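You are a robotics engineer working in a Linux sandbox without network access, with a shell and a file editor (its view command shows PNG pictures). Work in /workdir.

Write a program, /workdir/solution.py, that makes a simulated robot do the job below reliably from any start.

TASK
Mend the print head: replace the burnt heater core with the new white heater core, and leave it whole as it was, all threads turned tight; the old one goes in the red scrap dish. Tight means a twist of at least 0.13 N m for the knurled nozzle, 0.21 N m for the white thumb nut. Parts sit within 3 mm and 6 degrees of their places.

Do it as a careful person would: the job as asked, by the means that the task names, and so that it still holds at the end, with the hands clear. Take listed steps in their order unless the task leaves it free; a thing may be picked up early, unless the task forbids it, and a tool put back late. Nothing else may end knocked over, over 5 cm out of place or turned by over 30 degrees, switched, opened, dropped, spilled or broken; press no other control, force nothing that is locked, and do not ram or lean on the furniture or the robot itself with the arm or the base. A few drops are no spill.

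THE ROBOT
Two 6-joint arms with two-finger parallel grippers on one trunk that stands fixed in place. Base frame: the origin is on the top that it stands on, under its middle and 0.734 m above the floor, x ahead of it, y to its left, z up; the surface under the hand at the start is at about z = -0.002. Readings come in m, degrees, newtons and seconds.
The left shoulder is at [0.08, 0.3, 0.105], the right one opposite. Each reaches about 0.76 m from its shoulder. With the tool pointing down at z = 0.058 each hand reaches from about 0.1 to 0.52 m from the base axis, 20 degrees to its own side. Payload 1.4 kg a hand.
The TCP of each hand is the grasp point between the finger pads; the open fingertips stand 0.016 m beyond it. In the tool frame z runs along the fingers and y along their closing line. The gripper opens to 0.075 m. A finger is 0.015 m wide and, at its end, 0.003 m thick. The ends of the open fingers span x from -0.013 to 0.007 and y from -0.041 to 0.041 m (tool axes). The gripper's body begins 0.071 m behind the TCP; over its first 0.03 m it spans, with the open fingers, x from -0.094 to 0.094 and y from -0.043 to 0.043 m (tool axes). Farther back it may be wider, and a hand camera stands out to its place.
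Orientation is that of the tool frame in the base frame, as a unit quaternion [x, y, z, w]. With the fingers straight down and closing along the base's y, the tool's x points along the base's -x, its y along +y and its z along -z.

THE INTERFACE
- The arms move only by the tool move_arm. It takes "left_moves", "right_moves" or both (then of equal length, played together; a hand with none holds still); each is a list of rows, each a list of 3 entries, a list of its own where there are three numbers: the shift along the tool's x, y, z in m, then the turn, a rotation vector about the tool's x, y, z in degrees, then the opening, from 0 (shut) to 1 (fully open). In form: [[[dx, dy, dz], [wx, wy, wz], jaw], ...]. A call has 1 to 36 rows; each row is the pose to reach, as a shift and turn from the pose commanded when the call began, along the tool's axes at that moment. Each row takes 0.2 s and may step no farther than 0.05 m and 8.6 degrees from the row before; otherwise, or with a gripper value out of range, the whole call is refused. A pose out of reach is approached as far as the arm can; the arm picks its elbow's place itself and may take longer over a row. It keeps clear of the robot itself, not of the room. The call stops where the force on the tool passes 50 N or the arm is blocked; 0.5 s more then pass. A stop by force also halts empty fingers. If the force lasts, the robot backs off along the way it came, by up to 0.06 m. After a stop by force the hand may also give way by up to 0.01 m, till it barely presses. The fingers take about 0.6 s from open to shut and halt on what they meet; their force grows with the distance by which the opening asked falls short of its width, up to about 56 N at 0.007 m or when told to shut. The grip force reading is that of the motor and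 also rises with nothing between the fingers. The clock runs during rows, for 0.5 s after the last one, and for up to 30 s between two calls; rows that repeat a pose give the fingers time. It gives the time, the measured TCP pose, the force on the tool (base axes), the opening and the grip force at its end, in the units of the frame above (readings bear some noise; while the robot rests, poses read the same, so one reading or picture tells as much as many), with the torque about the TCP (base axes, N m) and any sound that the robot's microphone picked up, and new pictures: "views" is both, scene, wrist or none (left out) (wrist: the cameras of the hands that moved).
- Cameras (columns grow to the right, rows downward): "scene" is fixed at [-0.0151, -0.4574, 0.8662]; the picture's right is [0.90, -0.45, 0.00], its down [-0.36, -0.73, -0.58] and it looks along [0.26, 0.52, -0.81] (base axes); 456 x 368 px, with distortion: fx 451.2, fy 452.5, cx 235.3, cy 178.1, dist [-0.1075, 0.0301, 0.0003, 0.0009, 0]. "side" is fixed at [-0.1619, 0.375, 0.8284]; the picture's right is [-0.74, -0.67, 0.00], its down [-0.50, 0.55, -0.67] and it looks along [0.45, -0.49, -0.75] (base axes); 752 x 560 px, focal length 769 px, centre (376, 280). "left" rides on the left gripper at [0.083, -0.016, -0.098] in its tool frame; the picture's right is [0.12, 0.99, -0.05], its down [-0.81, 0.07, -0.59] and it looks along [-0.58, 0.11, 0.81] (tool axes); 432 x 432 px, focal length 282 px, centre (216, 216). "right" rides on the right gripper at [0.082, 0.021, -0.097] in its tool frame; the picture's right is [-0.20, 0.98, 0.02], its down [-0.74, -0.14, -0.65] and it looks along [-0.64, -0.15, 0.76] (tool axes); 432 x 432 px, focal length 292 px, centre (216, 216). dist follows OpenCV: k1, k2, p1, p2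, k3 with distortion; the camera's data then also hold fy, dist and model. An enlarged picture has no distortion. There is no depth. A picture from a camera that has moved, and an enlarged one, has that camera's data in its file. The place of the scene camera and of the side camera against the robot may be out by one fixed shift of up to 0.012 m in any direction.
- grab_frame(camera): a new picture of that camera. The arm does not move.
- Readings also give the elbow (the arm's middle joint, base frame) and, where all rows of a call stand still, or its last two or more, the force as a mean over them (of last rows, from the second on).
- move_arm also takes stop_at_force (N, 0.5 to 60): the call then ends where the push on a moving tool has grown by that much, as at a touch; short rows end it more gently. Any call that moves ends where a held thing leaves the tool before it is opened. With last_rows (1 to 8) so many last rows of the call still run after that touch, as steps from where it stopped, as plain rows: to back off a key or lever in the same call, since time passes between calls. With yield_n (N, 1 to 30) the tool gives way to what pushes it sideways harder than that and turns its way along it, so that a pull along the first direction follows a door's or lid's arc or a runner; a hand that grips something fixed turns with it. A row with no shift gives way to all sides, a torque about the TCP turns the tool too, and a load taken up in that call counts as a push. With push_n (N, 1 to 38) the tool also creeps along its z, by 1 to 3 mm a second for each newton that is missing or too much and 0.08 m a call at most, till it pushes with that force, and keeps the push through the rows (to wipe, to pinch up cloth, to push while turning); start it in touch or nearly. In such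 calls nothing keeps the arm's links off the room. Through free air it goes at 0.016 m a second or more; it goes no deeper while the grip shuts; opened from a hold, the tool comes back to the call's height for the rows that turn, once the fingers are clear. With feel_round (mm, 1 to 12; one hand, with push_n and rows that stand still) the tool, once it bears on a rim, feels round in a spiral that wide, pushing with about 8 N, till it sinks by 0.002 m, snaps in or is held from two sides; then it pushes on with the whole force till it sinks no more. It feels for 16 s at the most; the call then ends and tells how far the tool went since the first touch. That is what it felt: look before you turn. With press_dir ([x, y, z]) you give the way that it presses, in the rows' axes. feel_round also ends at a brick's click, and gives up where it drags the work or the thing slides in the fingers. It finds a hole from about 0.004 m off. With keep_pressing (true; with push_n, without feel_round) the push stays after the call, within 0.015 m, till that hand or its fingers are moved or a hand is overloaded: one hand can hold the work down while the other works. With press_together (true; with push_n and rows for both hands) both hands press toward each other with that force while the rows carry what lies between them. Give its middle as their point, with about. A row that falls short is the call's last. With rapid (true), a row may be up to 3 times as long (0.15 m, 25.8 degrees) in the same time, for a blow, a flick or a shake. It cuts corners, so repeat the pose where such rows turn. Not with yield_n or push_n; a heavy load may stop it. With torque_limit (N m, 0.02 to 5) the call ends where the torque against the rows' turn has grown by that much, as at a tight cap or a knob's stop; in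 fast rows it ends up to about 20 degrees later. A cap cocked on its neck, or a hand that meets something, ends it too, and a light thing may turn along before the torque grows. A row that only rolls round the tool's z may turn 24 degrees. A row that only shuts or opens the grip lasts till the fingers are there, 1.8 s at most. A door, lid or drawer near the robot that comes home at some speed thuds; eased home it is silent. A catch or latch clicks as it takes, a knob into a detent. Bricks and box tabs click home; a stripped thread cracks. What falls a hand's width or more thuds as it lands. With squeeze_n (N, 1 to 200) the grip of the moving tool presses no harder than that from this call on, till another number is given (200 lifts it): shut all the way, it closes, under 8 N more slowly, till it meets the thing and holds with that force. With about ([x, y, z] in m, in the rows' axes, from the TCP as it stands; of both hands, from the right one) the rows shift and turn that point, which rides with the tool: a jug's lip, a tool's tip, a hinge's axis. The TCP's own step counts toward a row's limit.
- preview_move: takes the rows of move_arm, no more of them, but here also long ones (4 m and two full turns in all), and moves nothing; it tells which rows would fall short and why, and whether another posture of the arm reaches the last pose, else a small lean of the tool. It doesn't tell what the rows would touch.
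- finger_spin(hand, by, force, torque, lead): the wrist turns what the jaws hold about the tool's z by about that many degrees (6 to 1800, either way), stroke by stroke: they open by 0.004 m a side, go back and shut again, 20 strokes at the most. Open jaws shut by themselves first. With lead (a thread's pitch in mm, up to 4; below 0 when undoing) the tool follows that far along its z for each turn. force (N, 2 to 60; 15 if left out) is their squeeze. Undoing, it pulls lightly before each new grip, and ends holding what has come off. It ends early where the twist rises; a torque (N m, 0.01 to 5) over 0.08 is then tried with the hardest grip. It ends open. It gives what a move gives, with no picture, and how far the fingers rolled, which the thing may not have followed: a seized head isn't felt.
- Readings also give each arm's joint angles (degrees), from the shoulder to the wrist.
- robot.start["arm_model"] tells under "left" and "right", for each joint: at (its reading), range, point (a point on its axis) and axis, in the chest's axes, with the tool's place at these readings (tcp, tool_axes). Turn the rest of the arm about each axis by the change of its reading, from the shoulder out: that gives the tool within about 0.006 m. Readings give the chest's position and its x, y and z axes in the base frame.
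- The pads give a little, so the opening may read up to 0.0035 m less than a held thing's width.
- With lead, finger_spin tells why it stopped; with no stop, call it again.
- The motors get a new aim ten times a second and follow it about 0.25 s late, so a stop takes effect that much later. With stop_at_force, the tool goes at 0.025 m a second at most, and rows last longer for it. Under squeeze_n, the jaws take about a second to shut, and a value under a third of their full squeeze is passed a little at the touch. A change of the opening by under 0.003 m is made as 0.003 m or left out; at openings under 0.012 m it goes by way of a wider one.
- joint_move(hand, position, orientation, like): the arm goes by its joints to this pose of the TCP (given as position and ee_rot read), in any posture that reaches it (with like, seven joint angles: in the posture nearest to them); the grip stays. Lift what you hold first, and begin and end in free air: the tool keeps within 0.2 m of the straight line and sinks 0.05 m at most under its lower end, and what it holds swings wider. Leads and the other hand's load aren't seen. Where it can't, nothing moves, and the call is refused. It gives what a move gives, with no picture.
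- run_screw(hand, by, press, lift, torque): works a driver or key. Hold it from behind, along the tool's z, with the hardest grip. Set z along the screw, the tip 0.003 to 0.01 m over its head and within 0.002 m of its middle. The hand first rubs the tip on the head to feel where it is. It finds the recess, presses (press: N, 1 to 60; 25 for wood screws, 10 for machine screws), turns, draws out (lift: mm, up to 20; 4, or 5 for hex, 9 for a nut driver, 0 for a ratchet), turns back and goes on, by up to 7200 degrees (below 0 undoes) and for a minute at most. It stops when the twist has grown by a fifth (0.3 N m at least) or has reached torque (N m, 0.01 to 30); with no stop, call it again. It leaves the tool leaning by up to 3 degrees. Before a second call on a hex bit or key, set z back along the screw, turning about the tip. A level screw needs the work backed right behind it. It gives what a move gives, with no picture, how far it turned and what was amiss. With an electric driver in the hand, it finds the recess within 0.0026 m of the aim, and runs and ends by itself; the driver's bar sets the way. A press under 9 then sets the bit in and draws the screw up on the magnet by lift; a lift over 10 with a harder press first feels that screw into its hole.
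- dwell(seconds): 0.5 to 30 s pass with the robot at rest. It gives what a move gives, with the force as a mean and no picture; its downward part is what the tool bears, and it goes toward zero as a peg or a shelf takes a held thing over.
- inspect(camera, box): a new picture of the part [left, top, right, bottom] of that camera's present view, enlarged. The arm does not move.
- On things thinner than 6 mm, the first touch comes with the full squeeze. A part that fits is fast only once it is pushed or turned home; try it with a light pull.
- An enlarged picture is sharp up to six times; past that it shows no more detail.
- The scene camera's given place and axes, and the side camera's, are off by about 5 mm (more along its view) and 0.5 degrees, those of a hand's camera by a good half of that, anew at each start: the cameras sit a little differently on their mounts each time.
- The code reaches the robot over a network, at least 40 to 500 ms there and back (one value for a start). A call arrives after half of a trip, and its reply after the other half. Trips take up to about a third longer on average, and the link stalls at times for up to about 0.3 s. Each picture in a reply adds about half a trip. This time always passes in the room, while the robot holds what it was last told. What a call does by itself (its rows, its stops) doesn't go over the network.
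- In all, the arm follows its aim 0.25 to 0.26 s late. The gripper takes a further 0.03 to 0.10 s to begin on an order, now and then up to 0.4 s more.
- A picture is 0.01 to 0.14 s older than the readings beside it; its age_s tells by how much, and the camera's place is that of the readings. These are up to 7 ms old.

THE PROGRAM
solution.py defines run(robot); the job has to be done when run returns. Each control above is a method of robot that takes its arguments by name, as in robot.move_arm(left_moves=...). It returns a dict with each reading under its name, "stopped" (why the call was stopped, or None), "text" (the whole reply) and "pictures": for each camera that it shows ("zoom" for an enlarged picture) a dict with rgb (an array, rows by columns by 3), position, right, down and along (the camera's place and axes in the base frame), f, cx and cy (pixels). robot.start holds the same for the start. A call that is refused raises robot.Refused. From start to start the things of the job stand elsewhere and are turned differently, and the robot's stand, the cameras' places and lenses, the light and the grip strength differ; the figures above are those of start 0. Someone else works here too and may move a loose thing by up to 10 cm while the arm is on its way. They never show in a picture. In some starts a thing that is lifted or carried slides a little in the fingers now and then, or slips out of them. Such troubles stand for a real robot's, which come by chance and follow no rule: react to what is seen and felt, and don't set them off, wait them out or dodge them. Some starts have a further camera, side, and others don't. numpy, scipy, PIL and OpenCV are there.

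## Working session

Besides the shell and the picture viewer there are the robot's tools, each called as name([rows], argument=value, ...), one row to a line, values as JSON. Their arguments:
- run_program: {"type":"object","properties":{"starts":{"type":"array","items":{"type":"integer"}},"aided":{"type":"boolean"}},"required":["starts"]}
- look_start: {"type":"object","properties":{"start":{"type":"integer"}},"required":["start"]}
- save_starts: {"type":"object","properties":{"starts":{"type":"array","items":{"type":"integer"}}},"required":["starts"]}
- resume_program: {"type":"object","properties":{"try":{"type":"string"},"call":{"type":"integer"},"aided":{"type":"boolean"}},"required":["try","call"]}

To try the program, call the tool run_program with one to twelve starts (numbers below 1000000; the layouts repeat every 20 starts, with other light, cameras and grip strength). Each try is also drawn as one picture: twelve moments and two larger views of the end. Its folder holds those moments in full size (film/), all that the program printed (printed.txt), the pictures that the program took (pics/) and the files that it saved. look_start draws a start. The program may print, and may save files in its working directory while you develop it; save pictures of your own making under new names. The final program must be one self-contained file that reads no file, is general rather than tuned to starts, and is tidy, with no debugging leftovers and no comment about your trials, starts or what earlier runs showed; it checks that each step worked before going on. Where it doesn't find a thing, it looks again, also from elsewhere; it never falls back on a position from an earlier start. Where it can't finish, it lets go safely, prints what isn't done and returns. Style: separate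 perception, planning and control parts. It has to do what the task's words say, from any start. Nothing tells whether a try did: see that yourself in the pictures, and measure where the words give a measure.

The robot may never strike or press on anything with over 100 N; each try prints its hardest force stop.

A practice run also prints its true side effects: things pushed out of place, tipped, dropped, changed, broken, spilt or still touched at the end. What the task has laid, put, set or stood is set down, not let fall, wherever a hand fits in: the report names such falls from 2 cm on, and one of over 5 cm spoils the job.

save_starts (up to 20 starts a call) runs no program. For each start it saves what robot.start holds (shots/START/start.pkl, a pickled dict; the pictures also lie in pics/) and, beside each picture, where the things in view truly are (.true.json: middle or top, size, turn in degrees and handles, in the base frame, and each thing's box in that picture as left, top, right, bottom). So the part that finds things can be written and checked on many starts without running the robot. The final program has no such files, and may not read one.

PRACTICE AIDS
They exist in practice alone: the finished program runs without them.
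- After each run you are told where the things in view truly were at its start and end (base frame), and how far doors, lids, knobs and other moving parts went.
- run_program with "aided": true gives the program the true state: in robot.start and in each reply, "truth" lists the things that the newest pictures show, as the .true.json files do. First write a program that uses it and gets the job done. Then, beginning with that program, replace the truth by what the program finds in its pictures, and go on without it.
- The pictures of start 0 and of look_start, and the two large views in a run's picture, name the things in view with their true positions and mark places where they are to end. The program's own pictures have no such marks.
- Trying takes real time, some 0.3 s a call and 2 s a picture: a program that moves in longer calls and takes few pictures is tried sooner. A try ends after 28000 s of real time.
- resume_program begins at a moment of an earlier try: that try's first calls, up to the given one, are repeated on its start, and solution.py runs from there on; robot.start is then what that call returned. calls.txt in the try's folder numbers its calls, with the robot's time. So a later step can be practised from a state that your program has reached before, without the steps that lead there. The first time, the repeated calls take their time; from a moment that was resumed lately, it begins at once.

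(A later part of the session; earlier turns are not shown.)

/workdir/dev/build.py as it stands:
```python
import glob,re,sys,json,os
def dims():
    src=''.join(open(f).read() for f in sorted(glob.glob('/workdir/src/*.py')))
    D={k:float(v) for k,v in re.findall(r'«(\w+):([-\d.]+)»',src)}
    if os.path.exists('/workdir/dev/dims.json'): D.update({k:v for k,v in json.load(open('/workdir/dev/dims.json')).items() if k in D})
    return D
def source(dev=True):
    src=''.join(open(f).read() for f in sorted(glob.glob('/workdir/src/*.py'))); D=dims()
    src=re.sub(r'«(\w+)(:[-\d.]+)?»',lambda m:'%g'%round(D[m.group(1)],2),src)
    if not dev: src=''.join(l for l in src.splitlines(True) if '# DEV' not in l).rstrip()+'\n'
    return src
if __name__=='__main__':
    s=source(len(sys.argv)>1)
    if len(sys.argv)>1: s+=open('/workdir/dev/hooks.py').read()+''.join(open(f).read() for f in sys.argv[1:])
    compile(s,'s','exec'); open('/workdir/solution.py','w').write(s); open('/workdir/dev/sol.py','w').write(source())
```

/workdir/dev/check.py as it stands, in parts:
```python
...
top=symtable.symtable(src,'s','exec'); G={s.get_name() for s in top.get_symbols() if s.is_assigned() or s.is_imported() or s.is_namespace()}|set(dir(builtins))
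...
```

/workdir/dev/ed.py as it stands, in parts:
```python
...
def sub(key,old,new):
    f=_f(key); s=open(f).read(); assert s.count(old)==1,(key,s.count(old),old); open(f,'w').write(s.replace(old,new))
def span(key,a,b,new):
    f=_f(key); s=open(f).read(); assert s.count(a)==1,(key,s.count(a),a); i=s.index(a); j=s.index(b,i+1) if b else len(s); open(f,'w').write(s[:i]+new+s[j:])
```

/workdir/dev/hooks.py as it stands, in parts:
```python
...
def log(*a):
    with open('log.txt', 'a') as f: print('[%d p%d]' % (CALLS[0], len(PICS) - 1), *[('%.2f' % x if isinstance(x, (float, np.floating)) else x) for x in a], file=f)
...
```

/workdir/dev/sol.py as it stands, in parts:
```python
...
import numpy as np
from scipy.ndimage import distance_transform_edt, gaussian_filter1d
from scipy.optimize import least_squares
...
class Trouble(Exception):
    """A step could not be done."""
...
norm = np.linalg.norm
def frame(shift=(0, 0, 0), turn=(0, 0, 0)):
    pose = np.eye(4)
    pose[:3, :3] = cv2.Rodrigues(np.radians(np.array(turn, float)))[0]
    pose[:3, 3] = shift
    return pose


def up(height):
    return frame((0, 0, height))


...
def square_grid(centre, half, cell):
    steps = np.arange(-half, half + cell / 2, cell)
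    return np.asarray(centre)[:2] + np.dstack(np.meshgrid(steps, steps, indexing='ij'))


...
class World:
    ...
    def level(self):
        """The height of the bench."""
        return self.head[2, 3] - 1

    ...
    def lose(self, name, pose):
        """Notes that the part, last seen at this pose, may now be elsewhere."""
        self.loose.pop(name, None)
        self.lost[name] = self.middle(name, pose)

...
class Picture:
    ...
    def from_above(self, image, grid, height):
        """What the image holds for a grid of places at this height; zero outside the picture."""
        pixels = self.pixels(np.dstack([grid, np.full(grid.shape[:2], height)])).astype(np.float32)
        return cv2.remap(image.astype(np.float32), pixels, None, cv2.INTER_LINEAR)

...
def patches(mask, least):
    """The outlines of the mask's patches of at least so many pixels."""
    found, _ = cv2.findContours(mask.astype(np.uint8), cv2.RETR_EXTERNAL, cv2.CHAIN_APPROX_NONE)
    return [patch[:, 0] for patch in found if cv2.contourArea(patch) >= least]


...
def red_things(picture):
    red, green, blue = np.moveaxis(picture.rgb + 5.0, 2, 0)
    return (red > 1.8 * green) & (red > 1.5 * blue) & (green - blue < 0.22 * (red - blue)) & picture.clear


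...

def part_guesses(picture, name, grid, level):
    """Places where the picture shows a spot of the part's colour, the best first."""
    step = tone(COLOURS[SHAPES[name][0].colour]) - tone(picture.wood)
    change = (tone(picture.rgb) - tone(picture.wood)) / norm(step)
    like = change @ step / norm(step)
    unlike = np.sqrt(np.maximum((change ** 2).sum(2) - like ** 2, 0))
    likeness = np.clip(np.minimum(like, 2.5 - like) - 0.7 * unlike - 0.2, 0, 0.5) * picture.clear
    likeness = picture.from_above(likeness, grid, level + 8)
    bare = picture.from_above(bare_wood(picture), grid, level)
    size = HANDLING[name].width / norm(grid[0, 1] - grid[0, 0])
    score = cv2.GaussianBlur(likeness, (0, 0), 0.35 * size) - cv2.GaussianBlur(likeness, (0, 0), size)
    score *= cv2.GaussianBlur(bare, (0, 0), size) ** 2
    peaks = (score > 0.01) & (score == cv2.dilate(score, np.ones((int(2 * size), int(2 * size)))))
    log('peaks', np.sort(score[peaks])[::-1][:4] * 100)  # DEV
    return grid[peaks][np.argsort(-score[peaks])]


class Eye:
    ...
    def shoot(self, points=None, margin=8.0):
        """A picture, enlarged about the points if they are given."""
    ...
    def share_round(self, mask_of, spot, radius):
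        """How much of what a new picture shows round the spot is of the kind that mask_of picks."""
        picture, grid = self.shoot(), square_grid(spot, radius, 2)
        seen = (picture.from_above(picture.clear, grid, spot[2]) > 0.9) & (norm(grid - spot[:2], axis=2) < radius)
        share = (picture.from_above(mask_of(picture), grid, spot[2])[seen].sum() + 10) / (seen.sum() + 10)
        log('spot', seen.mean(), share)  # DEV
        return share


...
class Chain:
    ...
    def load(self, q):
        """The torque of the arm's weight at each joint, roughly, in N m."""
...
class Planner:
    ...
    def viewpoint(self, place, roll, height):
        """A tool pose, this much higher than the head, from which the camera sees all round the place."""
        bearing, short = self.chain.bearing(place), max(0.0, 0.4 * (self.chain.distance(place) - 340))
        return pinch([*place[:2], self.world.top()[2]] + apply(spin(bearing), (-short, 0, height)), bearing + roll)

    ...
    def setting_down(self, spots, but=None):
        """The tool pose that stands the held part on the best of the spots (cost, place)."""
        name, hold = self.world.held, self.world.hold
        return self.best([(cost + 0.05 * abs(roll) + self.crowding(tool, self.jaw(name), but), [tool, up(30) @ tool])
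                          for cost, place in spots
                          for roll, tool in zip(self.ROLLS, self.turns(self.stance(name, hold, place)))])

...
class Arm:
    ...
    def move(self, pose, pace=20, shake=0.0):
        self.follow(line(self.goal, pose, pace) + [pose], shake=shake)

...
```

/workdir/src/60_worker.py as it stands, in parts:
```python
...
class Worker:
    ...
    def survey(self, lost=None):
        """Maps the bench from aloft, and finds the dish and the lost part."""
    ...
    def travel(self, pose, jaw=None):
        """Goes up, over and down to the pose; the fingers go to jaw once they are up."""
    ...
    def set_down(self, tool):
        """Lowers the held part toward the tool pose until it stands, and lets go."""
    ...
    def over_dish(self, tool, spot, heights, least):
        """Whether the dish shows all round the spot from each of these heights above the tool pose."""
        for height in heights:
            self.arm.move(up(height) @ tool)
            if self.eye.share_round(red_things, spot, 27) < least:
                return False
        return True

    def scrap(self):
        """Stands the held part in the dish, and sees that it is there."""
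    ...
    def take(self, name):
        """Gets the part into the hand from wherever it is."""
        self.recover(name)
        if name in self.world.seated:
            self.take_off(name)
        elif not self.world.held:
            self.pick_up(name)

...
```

```bash
cd /workdir && sed -n 1381,1900p solution.py
```

```text
            raise Trouble('the dish is not to be found')
        world.dish = dish
        self.plan.map = BenchMap(pictures, arm.chain.points[0], world)
        if lost and lost not in world.loose:
            raise Trouble(f'the {lost} is not to be found')

    def recover(self, name):
        """Finds the part if it is missing: round where it was, on its seat, or anywhere on the bench."""
        eye, world = self.eye, self.world
        for roll in (0, 90, -90, None):
            if name in (world.held, *world.seated, *world.loose):
                return
            if roll is None:
                return self.survey(name)
            self.travel(self.plan.viewpoint(world.lost[name], roll, 38), 0)
            if norm(world.lost[name][:2] - world.seat(name)[:2, 3]) < 40:
                with suppress(Trouble):
                    eye.see_seated(name, 0.6)
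            if name not in world.seated:
                eye.search_part(eye.shoot_bench(), name)

    # ---- Moving and gripping

    def travel(self, pose, jaw=None):
        """Goes up, over and down to the pose; the fingers go to jaw once they are up."""
        arm, jaw = self.arm, self.arm.jaw if jaw is None else jaw
        if arm.is_aloft():
            arm.come_down(up(max(0.0, self.world.top()[2] + 60 - pose[2, 3])) @ pose)
        poses, jaws, arm.trim = [arm.goal], None, np.zeros(6)
        for corner in self.plan.route(arm.goal, pose, max(jaw, arm.opening)):
            poses += line(poses[-1], corner, 22) + [corner]
            jaws = jaws or [arm.jaw] * len(poses) + [jaw]
        arm.follow(poses, jaws)
        if norm(arm.lag()[:3]) > 12:
            raise Blocked('something is in the way of the hand')
        if self.world.held and not self.feels(self.world.held):
            raise Trouble(f'the {self.world.held} slipped out of the fingers')

    def feels(self, name):
        """Whether the fingers stand as far apart as the part is wide; the cover is soft."""
        width = HANDLING[name].width * self.world.width
        return (0.4 * width if name == 'cover' else width - 3.5) < self.arm.opening < width + 2.5

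    def close_on(self, name, squeeze):
        self.arm.grip(0, squeeze_n=squeeze)
        if not self.feels(name):
            raise Trouble(f'the fingers missed the {name}')

    def carry(self, name, pose):
        """Notes that the part, at this pose, now goes with the hand."""
        world = self.world
        world.seated.pop(name, None)
        world.loose.pop(name, None)
        world.held, world.hold = name, inv(self.arm.pose()) @ pose
        world.hold[1, 3] = 0

    def let_go(self, name, lift):
        self.arm.grip(self.plan.jaw(name))
        self.world.held = None
        self.arm.move(up(lift) @ self.arm.goal, 8)

    def back_off(self):
        """After trouble: keeps hold only of a part that is free, and lifts the hand clear."""
        arm, world = self.arm, self.world
        with suppress(Trouble):
            arm.grip(arm.jaw)
        if world.held and not self.feels(world.held):
            world.lose(world.held, arm.pose() @ world.hold)
            world.held = None
        if not world.held:
            arm.grip(arm.opening + 8)
        arm.relax()
        if world.head is not None:
            arm.move(up(max(0.0, world.top()[2] + 50 - arm.goal[2, 3])) @ arm.goal, 8)

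    # ---- On the bench

    def look_again(self, name, reach, least):
        """Measures the loose part's pose anew; it counts as lost if it has gone or moved far."""
        expected = self.world.loose[name]
        seen, sure = self.eye.see_loose(name, [expected], reach)
        if sure < least or norm(gap(seen, expected) * [1, 1, 1, 0, 0, 1]) > 20:
            self.world.lose(name, expected if sure < least else seen)
            raise Trouble(f'the {name} is not where it was')
        if sure > 0.4:
            self.world.loose[name] = seen

    def pick_up(self, name):
        """Finds the loose part, again and again on the way down, and takes it; gives its planned pose in the tool."""
        arm, eye, world = self.arm, self.eye, self.world
        tool = self.plan.grasp_on_bench(name)
        grasp = inv(world.loose[name]) @ tool
        self.travel(up(self.plan.hover(name, tool)) @ tool, self.plan.jaw(name))
        self.look_again(name, 45, 0.55)
        for height, reach, least in ((25, 12, 0.4), (0, 5, 0), (0, 5, 0), (0, 5, 0)):
            arm.settle(up(height) @ world.loose[name] @ grasp, 1 + height)
            if self.plan.sees(name, arm.goal):
                self.look_again(name, reach, least)
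            if norm(gap(world.loose[name] @ grasp, arm.pose())[:3]) < 1.2:
                break
        self.close_on(name, HANDLING[name].squeeze)
        self.carry(name, world.loose[name])
        arm.move(up(25) @ arm.goal, 6)
        eye.see_held()
        return inv(grasp)

    def fetch(self, name):
        """Takes the part from the bench, and sets it down and takes it anew until it is held as its seat needs."""
        for _ in range(4):
            if self.world.held:
                self.park()
                self.recover(name)
            if self.plan.suits_seat(name, self.pick_up(name)):
                return
        raise Trouble(f'the {name} cannot be gripped as its seat needs')

    def set_down(self, tool):
        """Lowers the held part toward the tool pose until it stands, and lets go."""
        arm, world = self.arm, self.world
        name = world.held
        arm.move(up(12) @ tool)
        free = arm.lag()[2]
        for height in range(4, -20, -4):
            arm.move(up(height) @ tool, 3)
            if arm.lag()[2] - free > 2.5:
                break
        else:
            raise Trouble(f'nothing bears the {name} where it was to stand')
        if gap(arm.pose(), tool)[2] > 8:
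            world.taken.append((tool @ world.hold)[:3, 3])
            raise Trouble(f'something lies where the {name} was to stand')
        arm.relax()
        pose = arm.pose() @ world.hold
        world.loose[name] = frame(pose[:3, 3], (0, 0, heading(pose[:3, 0])))
        if tilt(pose) > 15:
            world.lose(name, pose)
        self.let_go(name, 25)

    def park(self):
        """Stands the held part on a free spot of the bench."""
        world = self.world
        for least in (0.85, 0.85, 0.7, 0.0):
            tool = self.plan.setting_down(self.plan.parking_spots())
            spot = (tool @ world.hold)[:3, 3]
            self.travel(up(110) @ tool)
            if self.eye.share_round(bare_wood, spot, 25) >= least:
                return self.set_down(tool)
            world.taken.append(spot)

    def over_dish(self, tool, spot, heights, least):
        """Whether the dish shows all round the spot from each of these heights above the tool pose."""
        for height in heights:
            self.arm.move(up(height) @ tool)
            if self.eye.share_round(red_things, spot, 27) < least:
                return False
        return True

    def scrap(self):
        """Stands the held part in the dish, and sees that it is there."""
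        world, name = self.world, self.world.held
        away = np.r_[world.dish - world.top()[:2], 0]
        middle = np.r_[world.dish, world.level() + 4]
        tool = self.plan.setting_down([(0, middle), (5, middle + 8 * away / norm(away))], 'dish')
        self.travel(up(110) @ tool)
        if self.over_dish(tool, middle, (110, 35), 0.8):
            self.set_down(tool)
            if self.over_dish(tool, middle, (110,), 0.55):
                return
        self.survey()
        if world.held or norm(world.dish - middle[:2]) > 20:
            raise Trouble('the dish is not where it was')

    # ---- On the head

    def reach_seated(self, name, grasp):
        """Brings the open fingers round the seated part; grasp is the tool's pose if it sits fully home."""
        self.travel(up(self.plan.lift(name) + 8) @ grasp, self.plan.jaw(name))
        self.eye.locate()
        self.arm.move(up(8) @ grasp, 8)
        self.line_up(name, grasp)

    def line_up(self, name, grasp):
        for _ in range(4):
            tool = up(self.eye.see_seated(name)) @ grasp
            miss = norm(gap(self.arm.pose(), tool)[:3])
            if miss > 1:
                self.arm.settle(tool, 1)
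            if miss < 2.5:
                self.arm.goal = tool
                return
        raise Trouble(f'the fingers do not line up with the {name}')

    def turn(self, name, angle, rise=0.0, press=0.0):
        """Turns the gripped part about its stud, as far as the arm can follow and the fingers hold."""
        axis, count, poses = self.world.seat(name), int(abs(angle) / 15.1) + 1, []
        for t in np.arange(1, count + 1) / count:
            pose = up(rise * t) @ axis @ spin(angle * t) @ inv(axis) @ self.arm.goal
            if poses and not self.arm.chain.reaches(pose):
                break
            poses.append(pose)
        with suppress(Slip):
            self.arm.follow([up(-press) @ pose for pose in poses] + poses[-1:])

    def turn_back(self, name, roll, lean):
        """Lets go of the threaded part, and brings the open fingers round it again at another roll."""
        arm, pose = self.arm, up(self.world.seated[name]) @ self.world.seat(name)
        now = arm.chain.roll(arm.goal)
        arc = [self.plan.pinch_on(name, up(12) @ pose, r, lean)
               for r in np.linspace(now, roll, int(abs(roll - now) / 22) + 2)]
        poses = [arm.goal] * 2 + line(arm.goal, arc[0], 15) + arc[1:] + arc[-1:] * 2
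        arm.follow(poses + [up(-6) @ arc[-1], up(-12) @ arc[-1]], [arm.jaw, self.plan.jaw(name)])

    def comes_free(self):
        """Pulls lightly on the gripped part, and leaves it lifted if it follows."""
        arm, tool, height = self.arm, self.arm.goal, self.arm.pose()[2, 3]
        for pull, least in ((7, 1.0), (15, 6.0)):
            arm.move(up(pull) @ tool, 8)
            if arm.pose()[2, 3] - height < least:
                arm.goal = tool
                return False
        return True

    def unscrew(self, name):
        world, (roll, lean) = self.world, self.plan.stroke(name)
        grasp = self.plan.pinch_on(name, world.seat(name), -roll, lean)
        self.reach_seated(name, grasp)
        first = world.seated[name]
        for turned in range(0, 5200, 2 * roll):
            stiff = world.seated[name] < first + 0.3 and (first < HOME or turned > 0)
            self.close_on(name, self.HARDEST if stiff else HANDLING[name].squeeze)
            hold = inv(self.arm.pose()) @ up(world.seated[name]) @ world.seat(name)
            self.turn(name, 2 * roll, THREADS[name].pitch * roll / 180)
            if self.comes_free():
                return self.carry(name, self.arm.pose() @ hold)
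            self.turn_back(name, -roll, lean)
            self.drags.append(self.arm.twist())
            self.line_up(name, grasp)
        raise Trouble(f'the {name} does not come off its thread')

    def pull_off(self, name):
        arm, world = self.arm, self.world
        self.reach_seated(name, self.plan.grasp_on_head(name))
        self.close_on(name, self.FIRM)
        tool, hold = arm.goal, inv(arm.pose()) @ up(world.seated[name]) @ world.seat(name)
        for pull in range(8, 75, 6):
            arm.move(up(pull) @ tool, 4)
            if gap(arm.pose(), tool)[2] > self.plan.lift(name) - 5:
                self.carry(name, arm.pose() @ hold)
                return arm.grip(0, squeeze_n=HANDLING[name].squeeze)
        raise Trouble(f'the {name} does not come off')

    def take_off(self, name):
        (self.unscrew if name in THREADS else self.pull_off)(name)
        if not self.feels(name):
            raise Trouble(f'the {name} slipped out of the fingers')
        self.arm.move(up(12) @ self.arm.goal, 6)
        self.eye.see_held()

    def take(self, name):
        """Gets the part into the hand from wherever it is."""
        self.recover(name)
        if name in self.world.seated:
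            self.take_off(name)
        elif not self.world.held:
            self.pick_up(name)

    def slide_on(self, tool, start, end):
        """Lowers the held part from start to end above the tool pose; where it catches, stirs it
        lightly and then more firmly.  Gives the height that it gets to."""
        arm = self.arm
        for height in np.linspace(start - 9, end - 5, int((start - end) / 7) + 2):
            arm.move(up(height) @ tool, 2.5)
            for radius in (1.5, 3, 4.5, None):
                reached = gap(arm.pose(), tool)[2]
                if reached < max(height + 3.5, end + 1.8):
                    break
                if radius is None:
                    raise Trouble(f'the {self.world.held} does not go on')
                rings = lathe([(radius + 1, reached - 2.5), (radius, height - radius)], sides=8)
                shifts = [(0, 0, reached + 2)] * 2 + [*rings, (0, 0, height - radius)]
                arm.follow([frame(shift) @ tool for shift in shifts])
        return reached

    def put_on(self, name):
        """Puts the held part on its seat, and a threaded one on the start of its thread."""
        arm, eye, world = self.arm, self.eye, self.world
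        seat, lift = self.plan.seating(name), self.plan.lift(name)
        self.travel(up(lift + 8) @ seat @ inv(world.hold))
        for _ in range(4):
            eye.locate()
            eye.see_held()
            tool = seat @ inv(world.hold)
            if norm(gap(arm.pose(), up(lift) @ tool)[:3] * [1, 1, 0.3]) < 0.7:
                break
            arm.settle(up(lift) @ tool, 0.6)
        height = self.slide_on(tool, lift, rest_of(name))
        arm.goal = up(height) @ tool
        if name in THREADS:
            self.turn(name, -105 - arm.chain.roll(tool), press=4)
        arm.relax()
        self.let_go(name, 0)
        world.seated[name] = height
        eye.see_seated(name)

    def press_home(self, name):
        """Presses on top of the part with the fingertips until it snaps in."""
        arm, world = self.arm, self.world
        grasp = self.plan.grasp_on_head(name)
        tall = np.ptp(world.corners(name, np.eye(4))[:, 2]) - HANDLING[name].tip * world.height
        touch = up(tall + world.seated[name]) @ grasp
        self.travel(up(8) @ touch, 14 * world.width)
        self.eye.locate()
        arm.settle(up(3) @ touch)
        arm.move(touch)
        for force in range(6, 39, 4):
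            arm.push(force)
            if arm.snapped or norm(arm.lag()[:2]) > 5:
                break
        arm.push(0)
        arm.move(up(10) @ touch)
        arm.grip(self.plan.jaw(name))
        if self.eye.see_seated(name) > 0.4 and not arm.snapped:
            raise Trouble(f'the {name} does not snap in')

    def tighten(self, name, least_roll):
        """Turns the gripped part on by small steps, until the twist is well over what is asked, for
        friction shows in it, or the fingers slip.  True if the part is tight."""
        arm, least = self.arm, THREADS[name].twist
        twists, best, start = [0.0], 0.0, arm.chain.roll(arm.goal)
        while best < least + 0.17 and arm.chain.roll(arm.goal) > max(least_roll + 10, start - 100):
            self.turn(name, -np.clip((least + 0.17 - twists[-1]) / 0.02, 3, 8))
            twists.append(arm.twist() - np.median(self.drags))
            best = max(best, np.mean(twists[-2:]))
            if len(twists) > 5 and max(twists[-2:]) < 0.06:
                return False
        return best > least + 0.05

    def screw_down(self, name):
        """Runs the part down with a grip that slips once it is seated, then tightens it; leaves it
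        where it is if the thread does not take."""
        arm, world, (roll, lean) = self.arm, self.world, self.plan.stroke(name)
        grasp = self.plan.pinch_on(name, world.seat(name), roll, lean)
        self.reach_seated(name, grasp)
        lead, heights, snug = THREADS[name].pitch * roll / 180, [np.inf] * 2, False
        first = world.seated[name]
        for turned in range(0, 6000, 2 * roll):
            heights.append(world.seated[name])
            if turned > 1400 and heights[-1] > max(first - 0.7, HOME):
                return
            if snug or heights[-3] - heights[-1] < lead / 2:
                self.close_on(name, self.HARDEST)
                if self.tighten(name, -roll):
                    arm.relax()
                    self.let_go(name, 12)
                    return self.eye.see_seated(name)
                heights, snug = [np.inf] * 2, False
            else:
                self.close_on(name, self.LIGHT)
                self.turn(name, -2 * roll, -lead, press=4 * (heights[-1] > THREADS[name].rest - 2))
                snug = arm.twist() - np.median(self.drags) > 0.07
            self.turn_back(name, roll, lean)
            self.line_up(name, grasp)
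        raise Trouble(f'the {name} does not get tight')


# ======================================================================================
# The job
# ======================================================================================

class Job:
    """The steps of the repair.  Each goes by what is known to be so, and so can be tried again."""

    def __init__(self, robot):
        self.robot = robot
        self.eyes = [Eye(Arm(robot, side)) for side in ('right', 'left')]
        self.worker = None

    def steps(self):
        yield 'find the print head', self.find_head, ()
        yield 'study the print head', self.study_head, ()
        yield 'find the dish and the new core', self.survey, ()
        for name in ('nut', 'duct', 'cover', 'nozzle'):
            yield f'take off the {name}', self.remove, (name,)
        yield 'put the old core in the dish', self.scrap, ('old core',)
        for name in ('new core', 'nozzle', 'cover', 'duct', 'nut'):
            yield f'fit the {name}', self.install, (name,)

    def find_head(self):
        """The arms look out over the bench between them, first the one that the pictures of the start
        suggest; the arm that is nearer to the head gets the work."""
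        hints = [guess[:3, 3] for data in self.robot.start['pictures'].values()
                 for guess in head_guesses(Picture(data, COLOURS['wood']), World().scale())]
        eyes = sorted(self.eyes, key=lambda eye: sum(map(eye.arm.chain.distance, hints)))
        for eye in eyes:
            eye.arm.rise()
            eye.arm.grip(0)
            eye.arm.look_out(eye.arm.chain.home[0], -10, 0)
        for eye, other in zip(eyes, eyes[::-1]):
            for bearing, wrist in ((eye.arm.chain.home[0], 114), (35, -114), (65, -114), (60, 114), (35, 114)):
                eye.arm.look_out(bearing, -10, wrist)
                eye.search_head()
                if eye.views and eye.arm.chain.distance(eye.world.top()) > (
                        other.arm.chain.distance(eye.world.top()) + 50):
                    break
            else:
                if eye.views:
                    self.worker = Worker(eye)
                    return
            eye.arm.look_out(20, -10, 114)
        raise Trouble('the print head is not to be found')

    def study_head(self):
        self.worker.arm.rise()
        self.worker.study_head()

    def survey(self):
        self.worker.survey('new core')

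    def remove(self, name):
        self.worker.take(name)
        self.worker.park()

    def scrap(self, name):
        self.worker.take(name)
        self.worker.scrap()

    def install(self, name):
        worker, world = self.worker, self.worker.world
        worker.recover(name)
        if name not in world.seated:
            worker.fetch(name)
            worker.put_on(name)
        if name in THREADS:
            worker.screw_down(name)
        elif name == 'cover':
            worker.press_home(name)
        if world.seated[name] > HOME:
            worker.take_off(name)
            raise Trouble(f'the {name} does not go home')

    def attempt(self, action, arguments):
        """Tries a step several times, in another way if the hand was blocked or a trouble comes again."""
        met = set()
        for tries_left in range(6, -1, -1):
            try:
                return action(*arguments)
            except (Trouble, self.robot.Refused) as trouble:
                if not tries_left:
                    raise
                if self.worker:
                    if isinstance(trouble, Blocked) or str(trouble) in met:
                        self.worker.plan.shun()
                    met.add(str(trouble))
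                    with suppress(Trouble):
                        self.worker.back_off()

    def withdraw(self):
        """Sets down what the hand still holds and lifts it clear."""
        if self.worker:
            self.worker.back_off()
            if self.worker.world.held:
                self.worker.park()
            self.worker.arm.rise()


def run(robot):
    job = Job(robot)
    steps = list(job.steps())
    try:
        while steps:
            job.attempt(*steps[0][1:])
            del steps[0]
    except (Trouble, robot.Refused) as trouble:
        print(f"Stopped: {trouble}.  Not done: {'; '.join(step[0] for step in steps)}.")
    try:
        job.attempt(job.withdraw, ())
    except (Trouble, robot.Refused) as trouble:
        print(f'The hand could not be cleared: {trouble}.')
```

```bash
cd /workdir && cat dev/replay.py dev/hooks.py dev/full.py dev/res.py dev/ed.py; ls runs | tail -30; ls runs/033* | head -30
```

```text
# replays Eye methods on logged pictures
from bundle2 import *
np.set_printoptions(precision=2,suppress=True,linewidth=200)
class FakeArm:
    def __init__(s,p): s.opening=p.opening; s.tool=p.state['guess']@inv(p.state['mount']); s.side=p.state['side']
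    def pose(s): return s.tool
    def correct(s,t): s.tool=t
def eye_for(p):
    e=Eye.__new__(Eye); s=p.state; e.arm=FakeArm(p); e.mount=s['mount']; e.wood=s['wood']; e.world=w=World()
    for k in ('head','width','height','held','hold','dish'): setattr(w,k,s[k])
    w.seated=dict(s['seated']); w.loose=dict(s['loose']); p.pose=s['guess'].copy(); p.colours={**COLOURS,'wood':p.wood}; p.fits={}
    e.bench=square_grid((60,300 if s['side']=='left' else -300),640,2.5).astype(np.float32)
    e.shoot=lambda *a,**k:p; return e
def talk(): sol.log=lambda *a:print(*[('%.2f'%x if isinstance(x,(float,np.floating)) else x) for x in a])
# ---- dev hooks
import pickle, time, sys, traceback, os
np.set_printoptions(precision=2, suppress=True, linewidth=200)
PICS = []; CALLS = [0]; T0 = time.time()
def log(*a):
    with open('log.txt', 'a') as f: print('[%d p%d]' % (CALLS[0], len(PICS) - 1), *[('%.2f' % x if isinstance(x, (float, np.floating)) else x) for x in a], file=f)
class Spy:
    def __init__(s, r): s.r = r; s.start = r.start; s.Refused = r.Refused; s.truth = r.start.get('truth')
    def __getattr__(s, n):
        def call(**kw):
            CALLS[0] += 1; d = getattr(s.r, n)(**kw); s.truth = d.get('truth')
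            extra = [l for l in d['text'].split('\n') if not l.startswith(('left_', 'right_', 'head pan', 'chest', 'time', 'left joints', 'right joints')) and 'times; it has' not in l and 'stops so far' not in l and l.strip() not in ('', 'taken')]
            if d.get('stopped') or extra: log('REPLY', n, d.get('stopped'), extra)
            return d
        return call
_shoot = Eye.shoot
def shoot(s, *a, **k):
    p = _shoot(s, *a, **k); f = sys._getframe(1); p.name = f.f_code.co_name + '<' + f.f_back.f_code.co_name + '<' + f.f_back.f_back.f_code.co_name; w = s.world
    p.state = dict(q=s.arm.q.copy(), head=w.head, width=w.width, height=w.height, mount=s.mount.copy(), seated=dict(w.seated), loose=dict(w.loose), held=w.held, hold=w.hold, dish=w.dish, truth=s.arm.robot.truth, guess=p.pose.copy(), call=CALLS[0], side=s.arm.side, wood=s.wood); p.opening = s.arm.opening; PICS.append(p); return p
Eye.shoot = shoot
MOVES = []; _play = Arm.play
def play(s, *a, **k):
    _play(s, *a, **k); MOVES.append(dict(call=CALLS[0], aim=s.aim.copy(), q=s.q.copy(), F=s.force, T=s.torque, o=s.opening, t=s.reply['time'], pose=s.pose(), goal=s.goal))
Arm.play = play
def show(a, tag):
    log(tag, 't', a.reply['time'], 'e', gap(a.read, a.chain.read_pose(a.aim)), 'q6 %.0f' % a.q[5], 'F', a.force, 'T', a.torque, 'o', a.opening, a.reply[a.side + '_gripper_force'])
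def thing(truth, name): return next((t for t in truth if t['name'] == name and 'centre' in t), None)
class Pk(pickle.Pickler):
    def persistent_id(s, o):
        if isinstance(o, Spy): return 'robot'
        if isinstance(o, type) and globals().get(o.__name__) is o and o.__module__ == __name__: return o.__name__
class Up(pickle.Unpickler):
    def persistent_load(s, i): return s.robot if i == 'robot' else globals()[i]
OUT = {}
def checkpoint(obj, tag):
    with open('ck_%s.pkl' % tag, 'wb') as f: Pk(f).dump((obj, CALLS[0], OUT))
    log('CHECKPOINT', tag, 'call', CALLS[0], 't', MOVES and MOVES[-1]['t'])
    if tag == STOP: raise SystemError('stop')
STOP = None
def restore(robot, path):
    u = Up(open(path, 'rb')); u.robot = robot; obj, CALLS[0], o = u.load(); OUT.update(o); return obj
main = run
def run(robot):
    robot = Spy(robot); OUT.update({k: dict(v) for k, v in robot.start.get('pictures', {}).items() if k in ('scene', 'side')})
    try: main(robot)
    except SystemError: pass
    except Exception: log(traceback.format_exc()); print(traceback.format_exc()[-600:])
    finally:
        pickle.dump(MOVES, open('moves.pkl', 'wb'))
        pickle.dump([dict(p.__dict__, kind='pic', woody=np.packbits(p.woody), clear=np.packbits(p.clear)) for p in PICS], open('log.pkl', 'wb')); log('real s', time.time() - T0, 'cpu', time.process_time())
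# summary of runs: python3 dev/res.py 027
import sys,glob,re
for d in sorted(glob.glob('/workdir/runs/%s_*'%sys.argv[1]),key=lambda d:int(d.split('start')[1])):
    try: L=open(d+'/log.txt',errors='ignore').read().split('\n')
    except OSError: continue
    tw=[];step=''
    for l in L:
        if 'STEP' in l: step=l.split('STEP')[1]; tw.append([])
        if '] tighten' in l: tw[-1].append(float(l.split()[4]))
    cal=[l for l in L if '] cal ' in l]; c=re.findall(r'\] ([\d.]+) ([\d.]+) \[',cal[-1]) if cal else ''
    print(d.split('/')[-1],c,'last:',step,'| twist',[(len(t),max(t)) for t in tw if t],'snap' if any('snap' in l for l in L) else 'NO SNAP')
    n=0
    for l in L:
        if 'head pan' in l or n>12: continue
        if 'TROUBLE' in l or 'Error' in l or ('REPLY' in l and not re.search(r"None \['heard: (pop|snap)'\]",l)): print('    ',l[:150]); n+=1
import glob
def _f(key): 
    f=glob.glob('/workdir/src/*%s*.py'%key); assert len(f)==1,(key,f); return f[0]
def sub(key,old,new):
    f=_f(key); s=open(f).read(); assert s.count(old)==1,(key,s.count(old),old); open(f,'w').write(s.replace(old,new))
def span(key,a,b,new):
    f=_f(key); s=open(f).read(); assert s.count(a)==1,(key,s.count(a),a); i=s.index(a); j=s.index(b,i+1) if b else len(s); open(f,'w').write(s[:i]+new+s[j:])
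030_start309
030_start310
030_start313
030_start317
030_start319
031_start317
031_start401
031_start406
031_start411
031_start412
031_start414
031_start415
031_start416
031_start417
031_start418
031_start437
031_start457
032_start412
033_start52000
033_start52022
033_start52043
033_start52064
033_start52085
033_start52107
033_start52128
033_start52149
033_start52170
033_start52193
033_start52219
033_start52233
runs/033_start52000:
calls.txt
ck_0.pkl
ck_1.pkl
ck_10.pkl
ck_11.pkl
ck_12.pkl
ck_2.pkl
ck_3.pkl
ck_4.pkl
ck_5.pkl
ck_6.pkl
ck_7.pkl
ck_8.pkl
ck_9.pkl
film
film.png
log.pkl
log.txt
moves.pkl
pics
printed.txt
solution.py

runs/033_start52022:
calls.txt
ck_0.pkl
ck_1.pkl
ck_10.pkl
ck_11.pkl
```

```bash
cd /workdir/dev && cat bundle2.py | head -50; grep -n "DEV" ../src/*.py | cut -c1-170 | head -40
```

```text
import sys,re,glob,json,pickle,numpy as np,cv2
sys.path.insert(0,'/workdir/dev')
import build,sol
from sol import *
sol.log=lambda *a:None
from mont import montage,gam
SRC=compile(re.sub(r'«(\w+)(:[-\d.]+)?»',lambda m:"D['%s']"%m.group(1),open('/workdir/src/21_shapes.py').read()),'s','exec')
def models(D):
    g=dict(vars(sol),D=D); exec(SRC,g)
    B=dict(g['SHAPES'])
    for n in g['SEATS']: B['seated '+n]=[Solid(s.colour,s.points+g['SEATS'][n],s.weight) for s in g['SHAPES'][n]]
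    return B
def load(run):
    L=[]
    for d in pickle.load(open('/workdir/runs/'+run+'/log.pkl','rb')):
        p=Picture.__new__(Picture); p.__dict__.update(d); L.append(p)
        for k in ('woody','clear'):
            if k in d: setattr(p,k,np.unpackbits(d[k])[:p.rgb[...,0].size].reshape(p.rgb.shape[:2])>0)
    return L
def bundle(blocks,G,SIG,D,DSIG,reaches):
    """blocks: dict(pic,poses(G)->dict,names,use)"""
    D0=dict(D); dn=list(DSIG); off={}; n=len(dn)
    for k in SIG: off[k]=n; n+=len(G[k])
    for reach in reaches:
        B=models(D); V={k:np.vstack([S.points for S in B[k]]) for k in B}; dV={k:[] for k in B}
        for nme in dn:
            B2=models({**D,nme:D[nme]+.01})
            for k in B: dV[k].append((np.vstack([S.points for S in B2[k]])-V[k])/.01)
        lin=[]
        for b in blocks:
            P=b['poses'](G); pic=b['pic']; items=[(S,P[k],k) for k in P for S in B[k]]; st=np.cumsum([0]+[len(i[0].points) for i in items]); dv=np.concatenate([np.array(dV[k]).reshape(len(dn),len(V[k]),3) for k in P],1)
            O=outline(pic,items,b['use']); O['seen'],g=find_edges(pic.rgb.astype(np.float32),O,reach); o=subset(O,g); O['good']=g
            grp=[(k,np.flatnonzero(o['body']==k)) for k in b['use']]
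            def res(P,X):
                Y=np.empty_like(X)
                for k,i in grp: Y[...,i,:]=apply(P[k],X[...,i,:])
                return ((pic.project(Y)-o['seen'])*o['normal']).sum(-1)
            r=res(P,o['point']); t=o['t']
            dX=dv[:,st[o['solid']]+o['i']]*(1-t)+dv[:,st[o['solid']]+o['j']]*t
            J=list((res(P,o['point']+.01*dX)-r)/.01); idx=list(range(len(dn)))
            for k in b['names']:
                for i,e in enumerate(np.eye(len(G[k]))): J.append((res(b['poses']({**G,k:G[k]+1e-3*e}),o['point'])-r)/1e-3); idx.append(off[k]+i)
            lin.append((r,np.array(J).T,np.array(idx),o['weight']*b.get('w',1))); b['O']=O
        x=np.r_[[D[k]-D0[k] for k in dn],np.concatenate([G[k] for k in SIG])]; sg=np.r_[[DSIG[k] for k in dn],np.concatenate([SIG[k] for k in SIG])]; dx=np.zeros(n)
        for it in range(5):
            H=np.diag(1/sg**2); gr=x/sg**2; c=reach/3
            for r,J,idx,w in lin:
                W=0.3*w/(1+((r+J@dx[idx])/c)**2)**1.5; H[np.ix_(idx,idx)]+=J.T@(J*W[:,None]); gr[idx]+=J.T@(W*r)
            dx=-np.linalg.solve(H,gr)
        for i,k in enumerate(dn): D[k]+=dx[i]
../src/30_tracker.py:117:                          i=i, j=j, t=t,  # DEV
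../src/30_tracker.py:211:        edges['r'] = np.full(len(found), 99.0); edges['r'][found] = misses(x)  # DEV
../src/30_tracker.py:212:    picture.__dict__.setdefault('fits', {})[tuple(wanted)] = {k: edges[k] for k in ('pixel', 'r')}  # DEV
../src/35_spotting.py:76:        log('red', np.array(middle), np.array(sides), score)  # DEV
../src/35_spotting.py:95:    log('peaks', np.sort(score[peaks])[::-1][:4] * 100)  # DEV
../src/38_eye.py:55:            log('mount', x, share)  # DEV
../src/38_eye.py:71:        log('head', share, x)  # DEV
../src/38_eye.py:87:        log('cal', self.arm.chain.offset, self.arm.chain.sag, world.width * 100, world.height * 100, world.head[:3, 3])  # DEV
../src/38_eye.py:130:        log('fit', name, share, alike, x, round(tilt(pose)))  # DEV
../src/38_eye.py:153:            log('guess', place)  # DEV
../src/38_eye.py:200:        log('spot', seen.mean(), share)  # DEV
../src/40_kin.py:118:    chain.misses = misses(x)[:6 * len(views)].reshape(-1, 6)  # DEV
../src/45_plan.py:128:                log('best cost', _, 'lean', 180 - tilt(poses[0]), 'q', self.chain.posture(poses[0]))  # DEV
../src/45_plan.py:186:        log('stroke', name, strokes, roll, lean)  # DEV
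../src/45_plan.py:264:        log('route', [round(r[0]) for r in routes[:6]])  # DEV
../src/50_arm.py:26:        self.reply = reply  # DEV
../src/60_worker.py:28:        log('misses', arm.chain.misses.round(1).tolist())  # DEV
../src/60_worker.py:126:        log('fetch', sure, seen[:3, 3], 'level', self.world.level(), 'moved', gap(seen, expected))  # DEV
../src/60_worker.py:174:        log('set down', name, gap(arm.pose(), tool))  # DEV
../src/60_worker.py:232:            log('line up', name, self.world.seated[name], gap(self.arm.pose(), tool), 'bias', self.arm.bias)  # DEV
../src/60_worker.py:265:            log('pull', pull, arm.pose()[2, 3] - height)  # DEV
../src/60_worker.py:295:            log('pull', pull, gap(arm.pose(), tool), arm.force, arm.opening)  # DEV
../src/60_worker.py:324:                log('slide', height, gap(arm.pose(), tool), arm.force)  # DEV
../src/60_worker.py:343:            log('hover', gap(arm.pose(), up(lift) @ tool), 'bias', arm.bias)  # DEV
../src/60_worker.py:368:            log('push', force, arm.lag(), arm.force)  # DEV
../src/60_worker.py:385:            log('tighten', arm.chain.roll(arm.goal), twists[-1], arm.torque, arm.lag(), arm.force)  # DEV
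../src/60_worker.py:414:                log('run down', arm.twist(), np.median(self.drags), arm.torque, arm.lag())  # DEV
../src/70_job.py:83:                log('TROUBLE', sys.exc_info()[1], [f.name for f in traceback.extract_tb(sys.exc_info()[2])][1:])  # DEV
../src/70_job.py:107:            log('STEP', steps[0][0]); checkpoint(job, str(13 - len(steps)))  # DEV
```

```bash
cd /workdir/dev && cat > t29.py <<'EOF'
from replay import *
import glob
def dish_load(picture, place):
    grid = square_grid(place, 70, 1)
    red = picture.from_above(red_things(picture), grid, place[2]) > 0.5
    inside = np.zeros(red.shape, np.uint8)
    for patch in patches(red, 2000):
        cv2.fillConvexPoly(inside, cv2.convexHull(patch), 1)
    other = inside & ~red & (picture.from_above(picture.clear, grid, place[2]) > 0.9)
    return 2 * distance_transform_edt(other).max(), other, picture.from_above(picture.rgb, grid, place[2])
ims=[]
for d in sorted(glob.glob('/workdir/runs/0[23][0138]_*')):
    r=d.split('/')[-1]
    if r[:3] not in ('028','030','031','033'): continue
    L=[p for p in load(r) if 'over_dish' in p.name]
    out=[]
    for p in L:
        p.pose=p.state['guess']; w,o,im=dish_load(p,np.r_[p.state['dish'],p.state['head'][2,3]+8]); out.append((p.state['held'] is None,round(w,1)))
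    print(r,out)
    if L:
        im=gam(im.astype(np.uint8)); c,_=cv2.findContours(o.astype(np.uint8),cv2.RETR_LIST,cv2.CHAIN_APPROX_NONE); cv2.drawContours(im,c,-1,(0,255,0),1); ims.append(im)
while len(ims)%8: ims.append(0*ims[0])
cv2.imwrite('/workdir/pics/dishload.png',np.vstack([np.hstack(ims[i:i+8]) for i in range(0,len(ims),8)])[...,::-1])
EOF
python3 t29.py
```

```text
028_start100 [(False, np.float64(17.1)), (False, np.float64(16.0)), (True, np.float64(19.7))]
028_start101 [(False, np.float64(2.0)), (False, np.float64(2.0)), (True, np.float64(17.1))]
028_start106 [(False, np.float64(2.0)), (False, np.float64(2.8)), (True, np.float64(18.1))]
028_start110 [(False, np.float64(2.0)), (False, np.float64(2.0)), (True, np.float64(17.0))]
028_start111 [(False, np.float64(2.0)), (False, np.float64(2.0)), (True, np.float64(8.5))]
028_start112 [(False, np.float64(2.8)), (False, np.float64(2.8)), (True, np.float64(16.1))]
028_start113 [(False, np.float64(2.0)), (False, np.float64(2.0)), (True, np.float64(16.5))]
028_start114 [(False, np.float64(2.0)), (False, np.float64(2.0)), (True, np.float64(18.4))]
028_start115 [(False, np.float64(2.0)), (False, np.float64(2.0)), (True, np.float64(17.9))]
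028_start116 [(False, np.float64(22.4)), (False, np.float64(21.5)), (True, np.float64(23.4))]
028_start117 [(False, np.float64(2.0)), (False, np.float64(2.0)), (True, np.float64(10.0))]
028_start118 [(False, np.float64(2.0)), (False, np.float64(2.0)), (True, np.float64(17.9))]
030_start300 [(False, np.float64(2.0)), (False, np.float64(2.0)), (True, np.float64(20.1))]
030_start302 [(False, np.float64(2.0)), (False, np.float64(2.0)), (True, np.float64(18.0))]
030_start303 [(False, np.float64(2.0)), (False, np.float64(2.0)), (True, np.float64(17.0))]
030_start304 [(False, np.float64(2.8)), (False, np.float64(4.0)), (True, np.float64(19.7))]
030_start305 [(False, np.float64(2.0)), (False, np.float64(2.0)), (True, np.float64(18.9))]
030_start307 [(False, np.float64(2.0)), (False, np.float64(2.0)), (True, np.float64(15.6))]
030_start308 [(False, np.float64(2.0)), (False, np.float64(2.0)), (True, np.float64(17.9))]
030_start309 [(False, np.float64(2.0)), (False, np.float64(2.0)), (True, np.float64(17.1))]
030_start310 [(False, np.float64(2.0)), (False, np.float64(2.0)), (True, np.float64(16.5))]
030_start313 [(False, np.float64(2.0)), (False, np.float64(2.0)), (True, np.float64(11.3))]
030_start317 [(False, np.float64(2.0)), (False, np.float64(2.0)), (True, np.float64(20.0))]
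030_start319 [(False, np.float64(2.8)), (False, np.float64(4.0)), (True, np.float64(20.9))]
031_start317 [(False, np.float64(2.0)), (False, np.float64(2.0)), (True, np.float64(19.7))]
031_start401 [(False, np.float64(2.8)), (False, np.float64(4.0)), (True, np.float64(8.0))]
031_start406 [(False, np.float64(2.0)), (False, np.float64(2.0)), (True, np.float64(8.9))]
031_start411 [(False, np.float64(2.0)), (False, np.float64(2.0)), (True, np.float64(16.1))]
031_start412 [(False, np.float64(2.8)), (False, np.float64(4.0)), (True, np.float64(16.1))]
031_start414 [(False, np.float64(2.0)), (False, np.float64(2.0)), (True, np.float64(18.4))]
031_start415 [(False, np.float64(2.0)), (False, np.float64(2.0)), (True, np.float64(10.0))]
031_start416 [(False, np.float64(2.8)), (False, np.float64(4.0)), (True, np.float64(19.8))]
031_start417 [(False, np.float64(2.0)), (False, np.float64(2.0)), (True, np.float64(18.4))]
031_start418 [(False, np.float64(2.0)), (False, np.float64(2.0)), (True, np.float64(17.9))]
031_start437 [(False, np.float64(4.0)), (False, np.float64(4.0)), (True, np.float64(18.9))]
031_start457 [(False, np.float64(2.0)), (False, np.float64(2.0)), (True, np.float64(18.4))]
033_start52000 [(False, np.float64(2.8)), (False, np.float64(17.9)), (True, np.float64(10.0))]
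033_start52022 [(False, np.float64(2.0)), (False, np.float64(2.0)), (True, np.float64(8.9))]
033_start52043 [(False, np.float64(2.0)), (False, np.float64(2.0)), (True, np.float64(16.5))]
033_start52064 [(False, np.float64(2.8)), (False, np.float64(4.0)), (True, np.float64(19.7))]
033_start52085 [(False, np.float64(2.0)), (False, np.float64(2.0)), (True, np.float64(17.1))]
033_start52107 [(False, np.float64(2.0)), (False, np.float64(4.0)), (True, np.float64(16.1))]
033_start52128 [(False, np.float64(2.0)), (False, np.float64(2.0)), (True, np.float64(16.1))]
033_start52149 [(False, np.float64(2.0)), (False, np.float64(2.0)), (True, np.float64(17.9))]
033_start52170 [(False, np.float64(2.0)), (False, np.float64(2.0)), (True, np.float64(17.1))]
033_start52193 [(False, np.float64(2.0)), (False, np.float64(2.0)), (True, np.float64(10.0))]
033_start52219 [(False, np.float64(2.8)), (False, np.float64(4.0)), (True, np.float64(20.1))]
033_start52233 [(False, np.float64(2.0)), (False, np.float64(2.0)), (True, np.float64(10.0))]
```

View /workdir/pics/dishload.png

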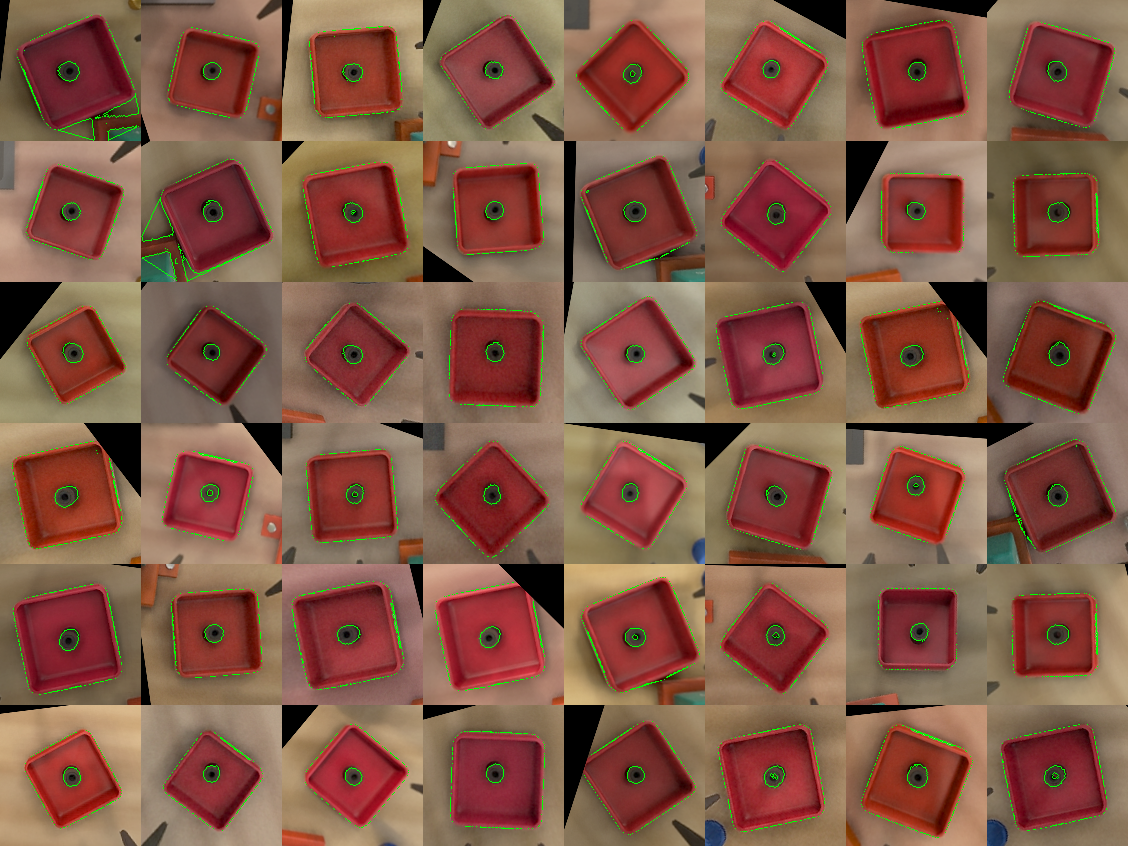

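```bash
cd /workdir/dev && cp -r ../src ../old/src_v5 && cat > _e.py <<'EOF'
from ed import *
sub('10_geo','from scipy.ndimage import distance_transform_edt, gaussian_filter1d','from scipy.ndimage import binary_fill_holes, distance_transform_edt, gaussian_filter1d')
sub('35_spot','def part_guesses(','''def core_in_dish(picture, dish, level):
    """Whether the red of the dish encloses a spot of about a core's size."""
    grid = square_grid(dish, 70, 1)
    red = picture.from_above(red_things(picture), grid, level + 10) > 0.5
    return any(cv2.contourArea(spot) < 700 and norm(spot.mean(0) - 70) < 48
               for spot in patches(binary_fill_holes(red) & ~red, 100))


def part_guesses(''')
span('60_work','    def over_dish(','    # ---- On the head','''    def scrap(self):
        """Stands the held part in the dish, if the dish shows under it on the way down."""
        world = self.world
        away = np.r_[world.dish - world.top()[:2], 0]
        middle = np.r_[world.dish, world.level() + 4]
        tool = self.plan.setting_down([(0, middle), (5, middle + 8 * away / norm(away))], 'dish')
        self.travel(up(110) @ tool)
        for height in (110, 35):
            self.arm.move(up(height) @ tool)
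            if self.eye.share_round(red_things, middle, 27) < 0.8:
                self.survey()
                raise Trouble('the dish is not where it was')
        self.set_down(tool)
        self.arm.move(up(110) @ tool)

    def sees_scrap(self):
        return core_in_dish(self.eye.shoot(), self.world.dish, self.world.level())

    def finds_scrap(self):
        """Finds the dish anew and looks whether the core lies in it."""
        self.survey()
        self.travel(self.plan.viewpoint(self.world.dish, 0, 38))
        return self.sees_scrap()

''')
sub('70_job','''        self.worker.take(name)
        self.worker.scrap()
''','''        worker, world = self.worker, self.worker.world
        if name not in (world.held, *world.seated, *world.loose) and worker.finds_scrap():
            return
        worker.take(name)
        worker.scrap()
        if not worker.sees_scrap():
            world.lose(name, frame((*world.dish, world.level())))
            raise Trouble(f'the {name} is not to be seen in the dish')
''')
sub('38_eye','''        share = (picture.from_above(mask_of(picture), grid, spot[2])[seen].sum() + 10) / (seen.sum() + 10)
        log('spot', seen.mean(), share)  # DEV
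        return share
''','''        return (picture.from_above(mask_of(picture), grid, spot[2])[seen].sum() + 10) / (seen.sum() + 10)
''')
EOF
python3 _e.py && python3 build.py && cat > t29.py <<'EOF'
from replay import *
import glob
from collections import Counter
C=Counter()
for d in sorted(glob.glob('/workdir/runs/0[23][0138]_*')):
    r=d.split('/')[-1]
    if r[:3] not in ('028','030','031','033'): continue
    for p in [p for p in load(r) if 'over_dish' in p.name]:
        p.pose=p.state['guess']; k=(p.state['held'] is None,core_in_dish(p,p.state['dish'],p.state['head'][2,3]-1)); C[k]+=1
        if k[0]!=k[1]: print(r,k)
print(C)
EOF
python3 t29.py; python3 check.py; grep -n "def survey" -A20 ../src/60_worker.py | head -24
```

```text
Counter({(False, False): 96, (True, True): 48})
undefined self in top
long lines [] lines 1872
32:    def survey(self, lost=None):
33-        """Maps the bench from aloft, and finds the dish and the lost part."""
34-        arm, eye, world = self.arm, self.eye, self.world
35-        arm.rise()
36-        arm.grip(0)
37-        pictures = []
38-        for view in self.plan.lookouts():
39-            arm.look_out(*view)
40-            pictures.append(eye.shoot_bench())
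41-            if lost and lost not in world.loose:
42-                eye.search_part(pictures[-1], lost)
43-        dish = find_dish(pictures, eye.bench, world.level())
44-        if dish is None:
45-            raise Trouble('the dish is not to be found')
46-        world.dish = dish
47-        self.plan.map = BenchMap(pictures, arm.chain.points[0], world)
48-        if lost and lost not in world.loose:
49-            raise Trouble(f'the {lost} is not to be found')
50-
51-    def recover(self, name):
52-        """Finds the part if it is missing: round where it was, on its seat, or anywhere on the bench."""
```

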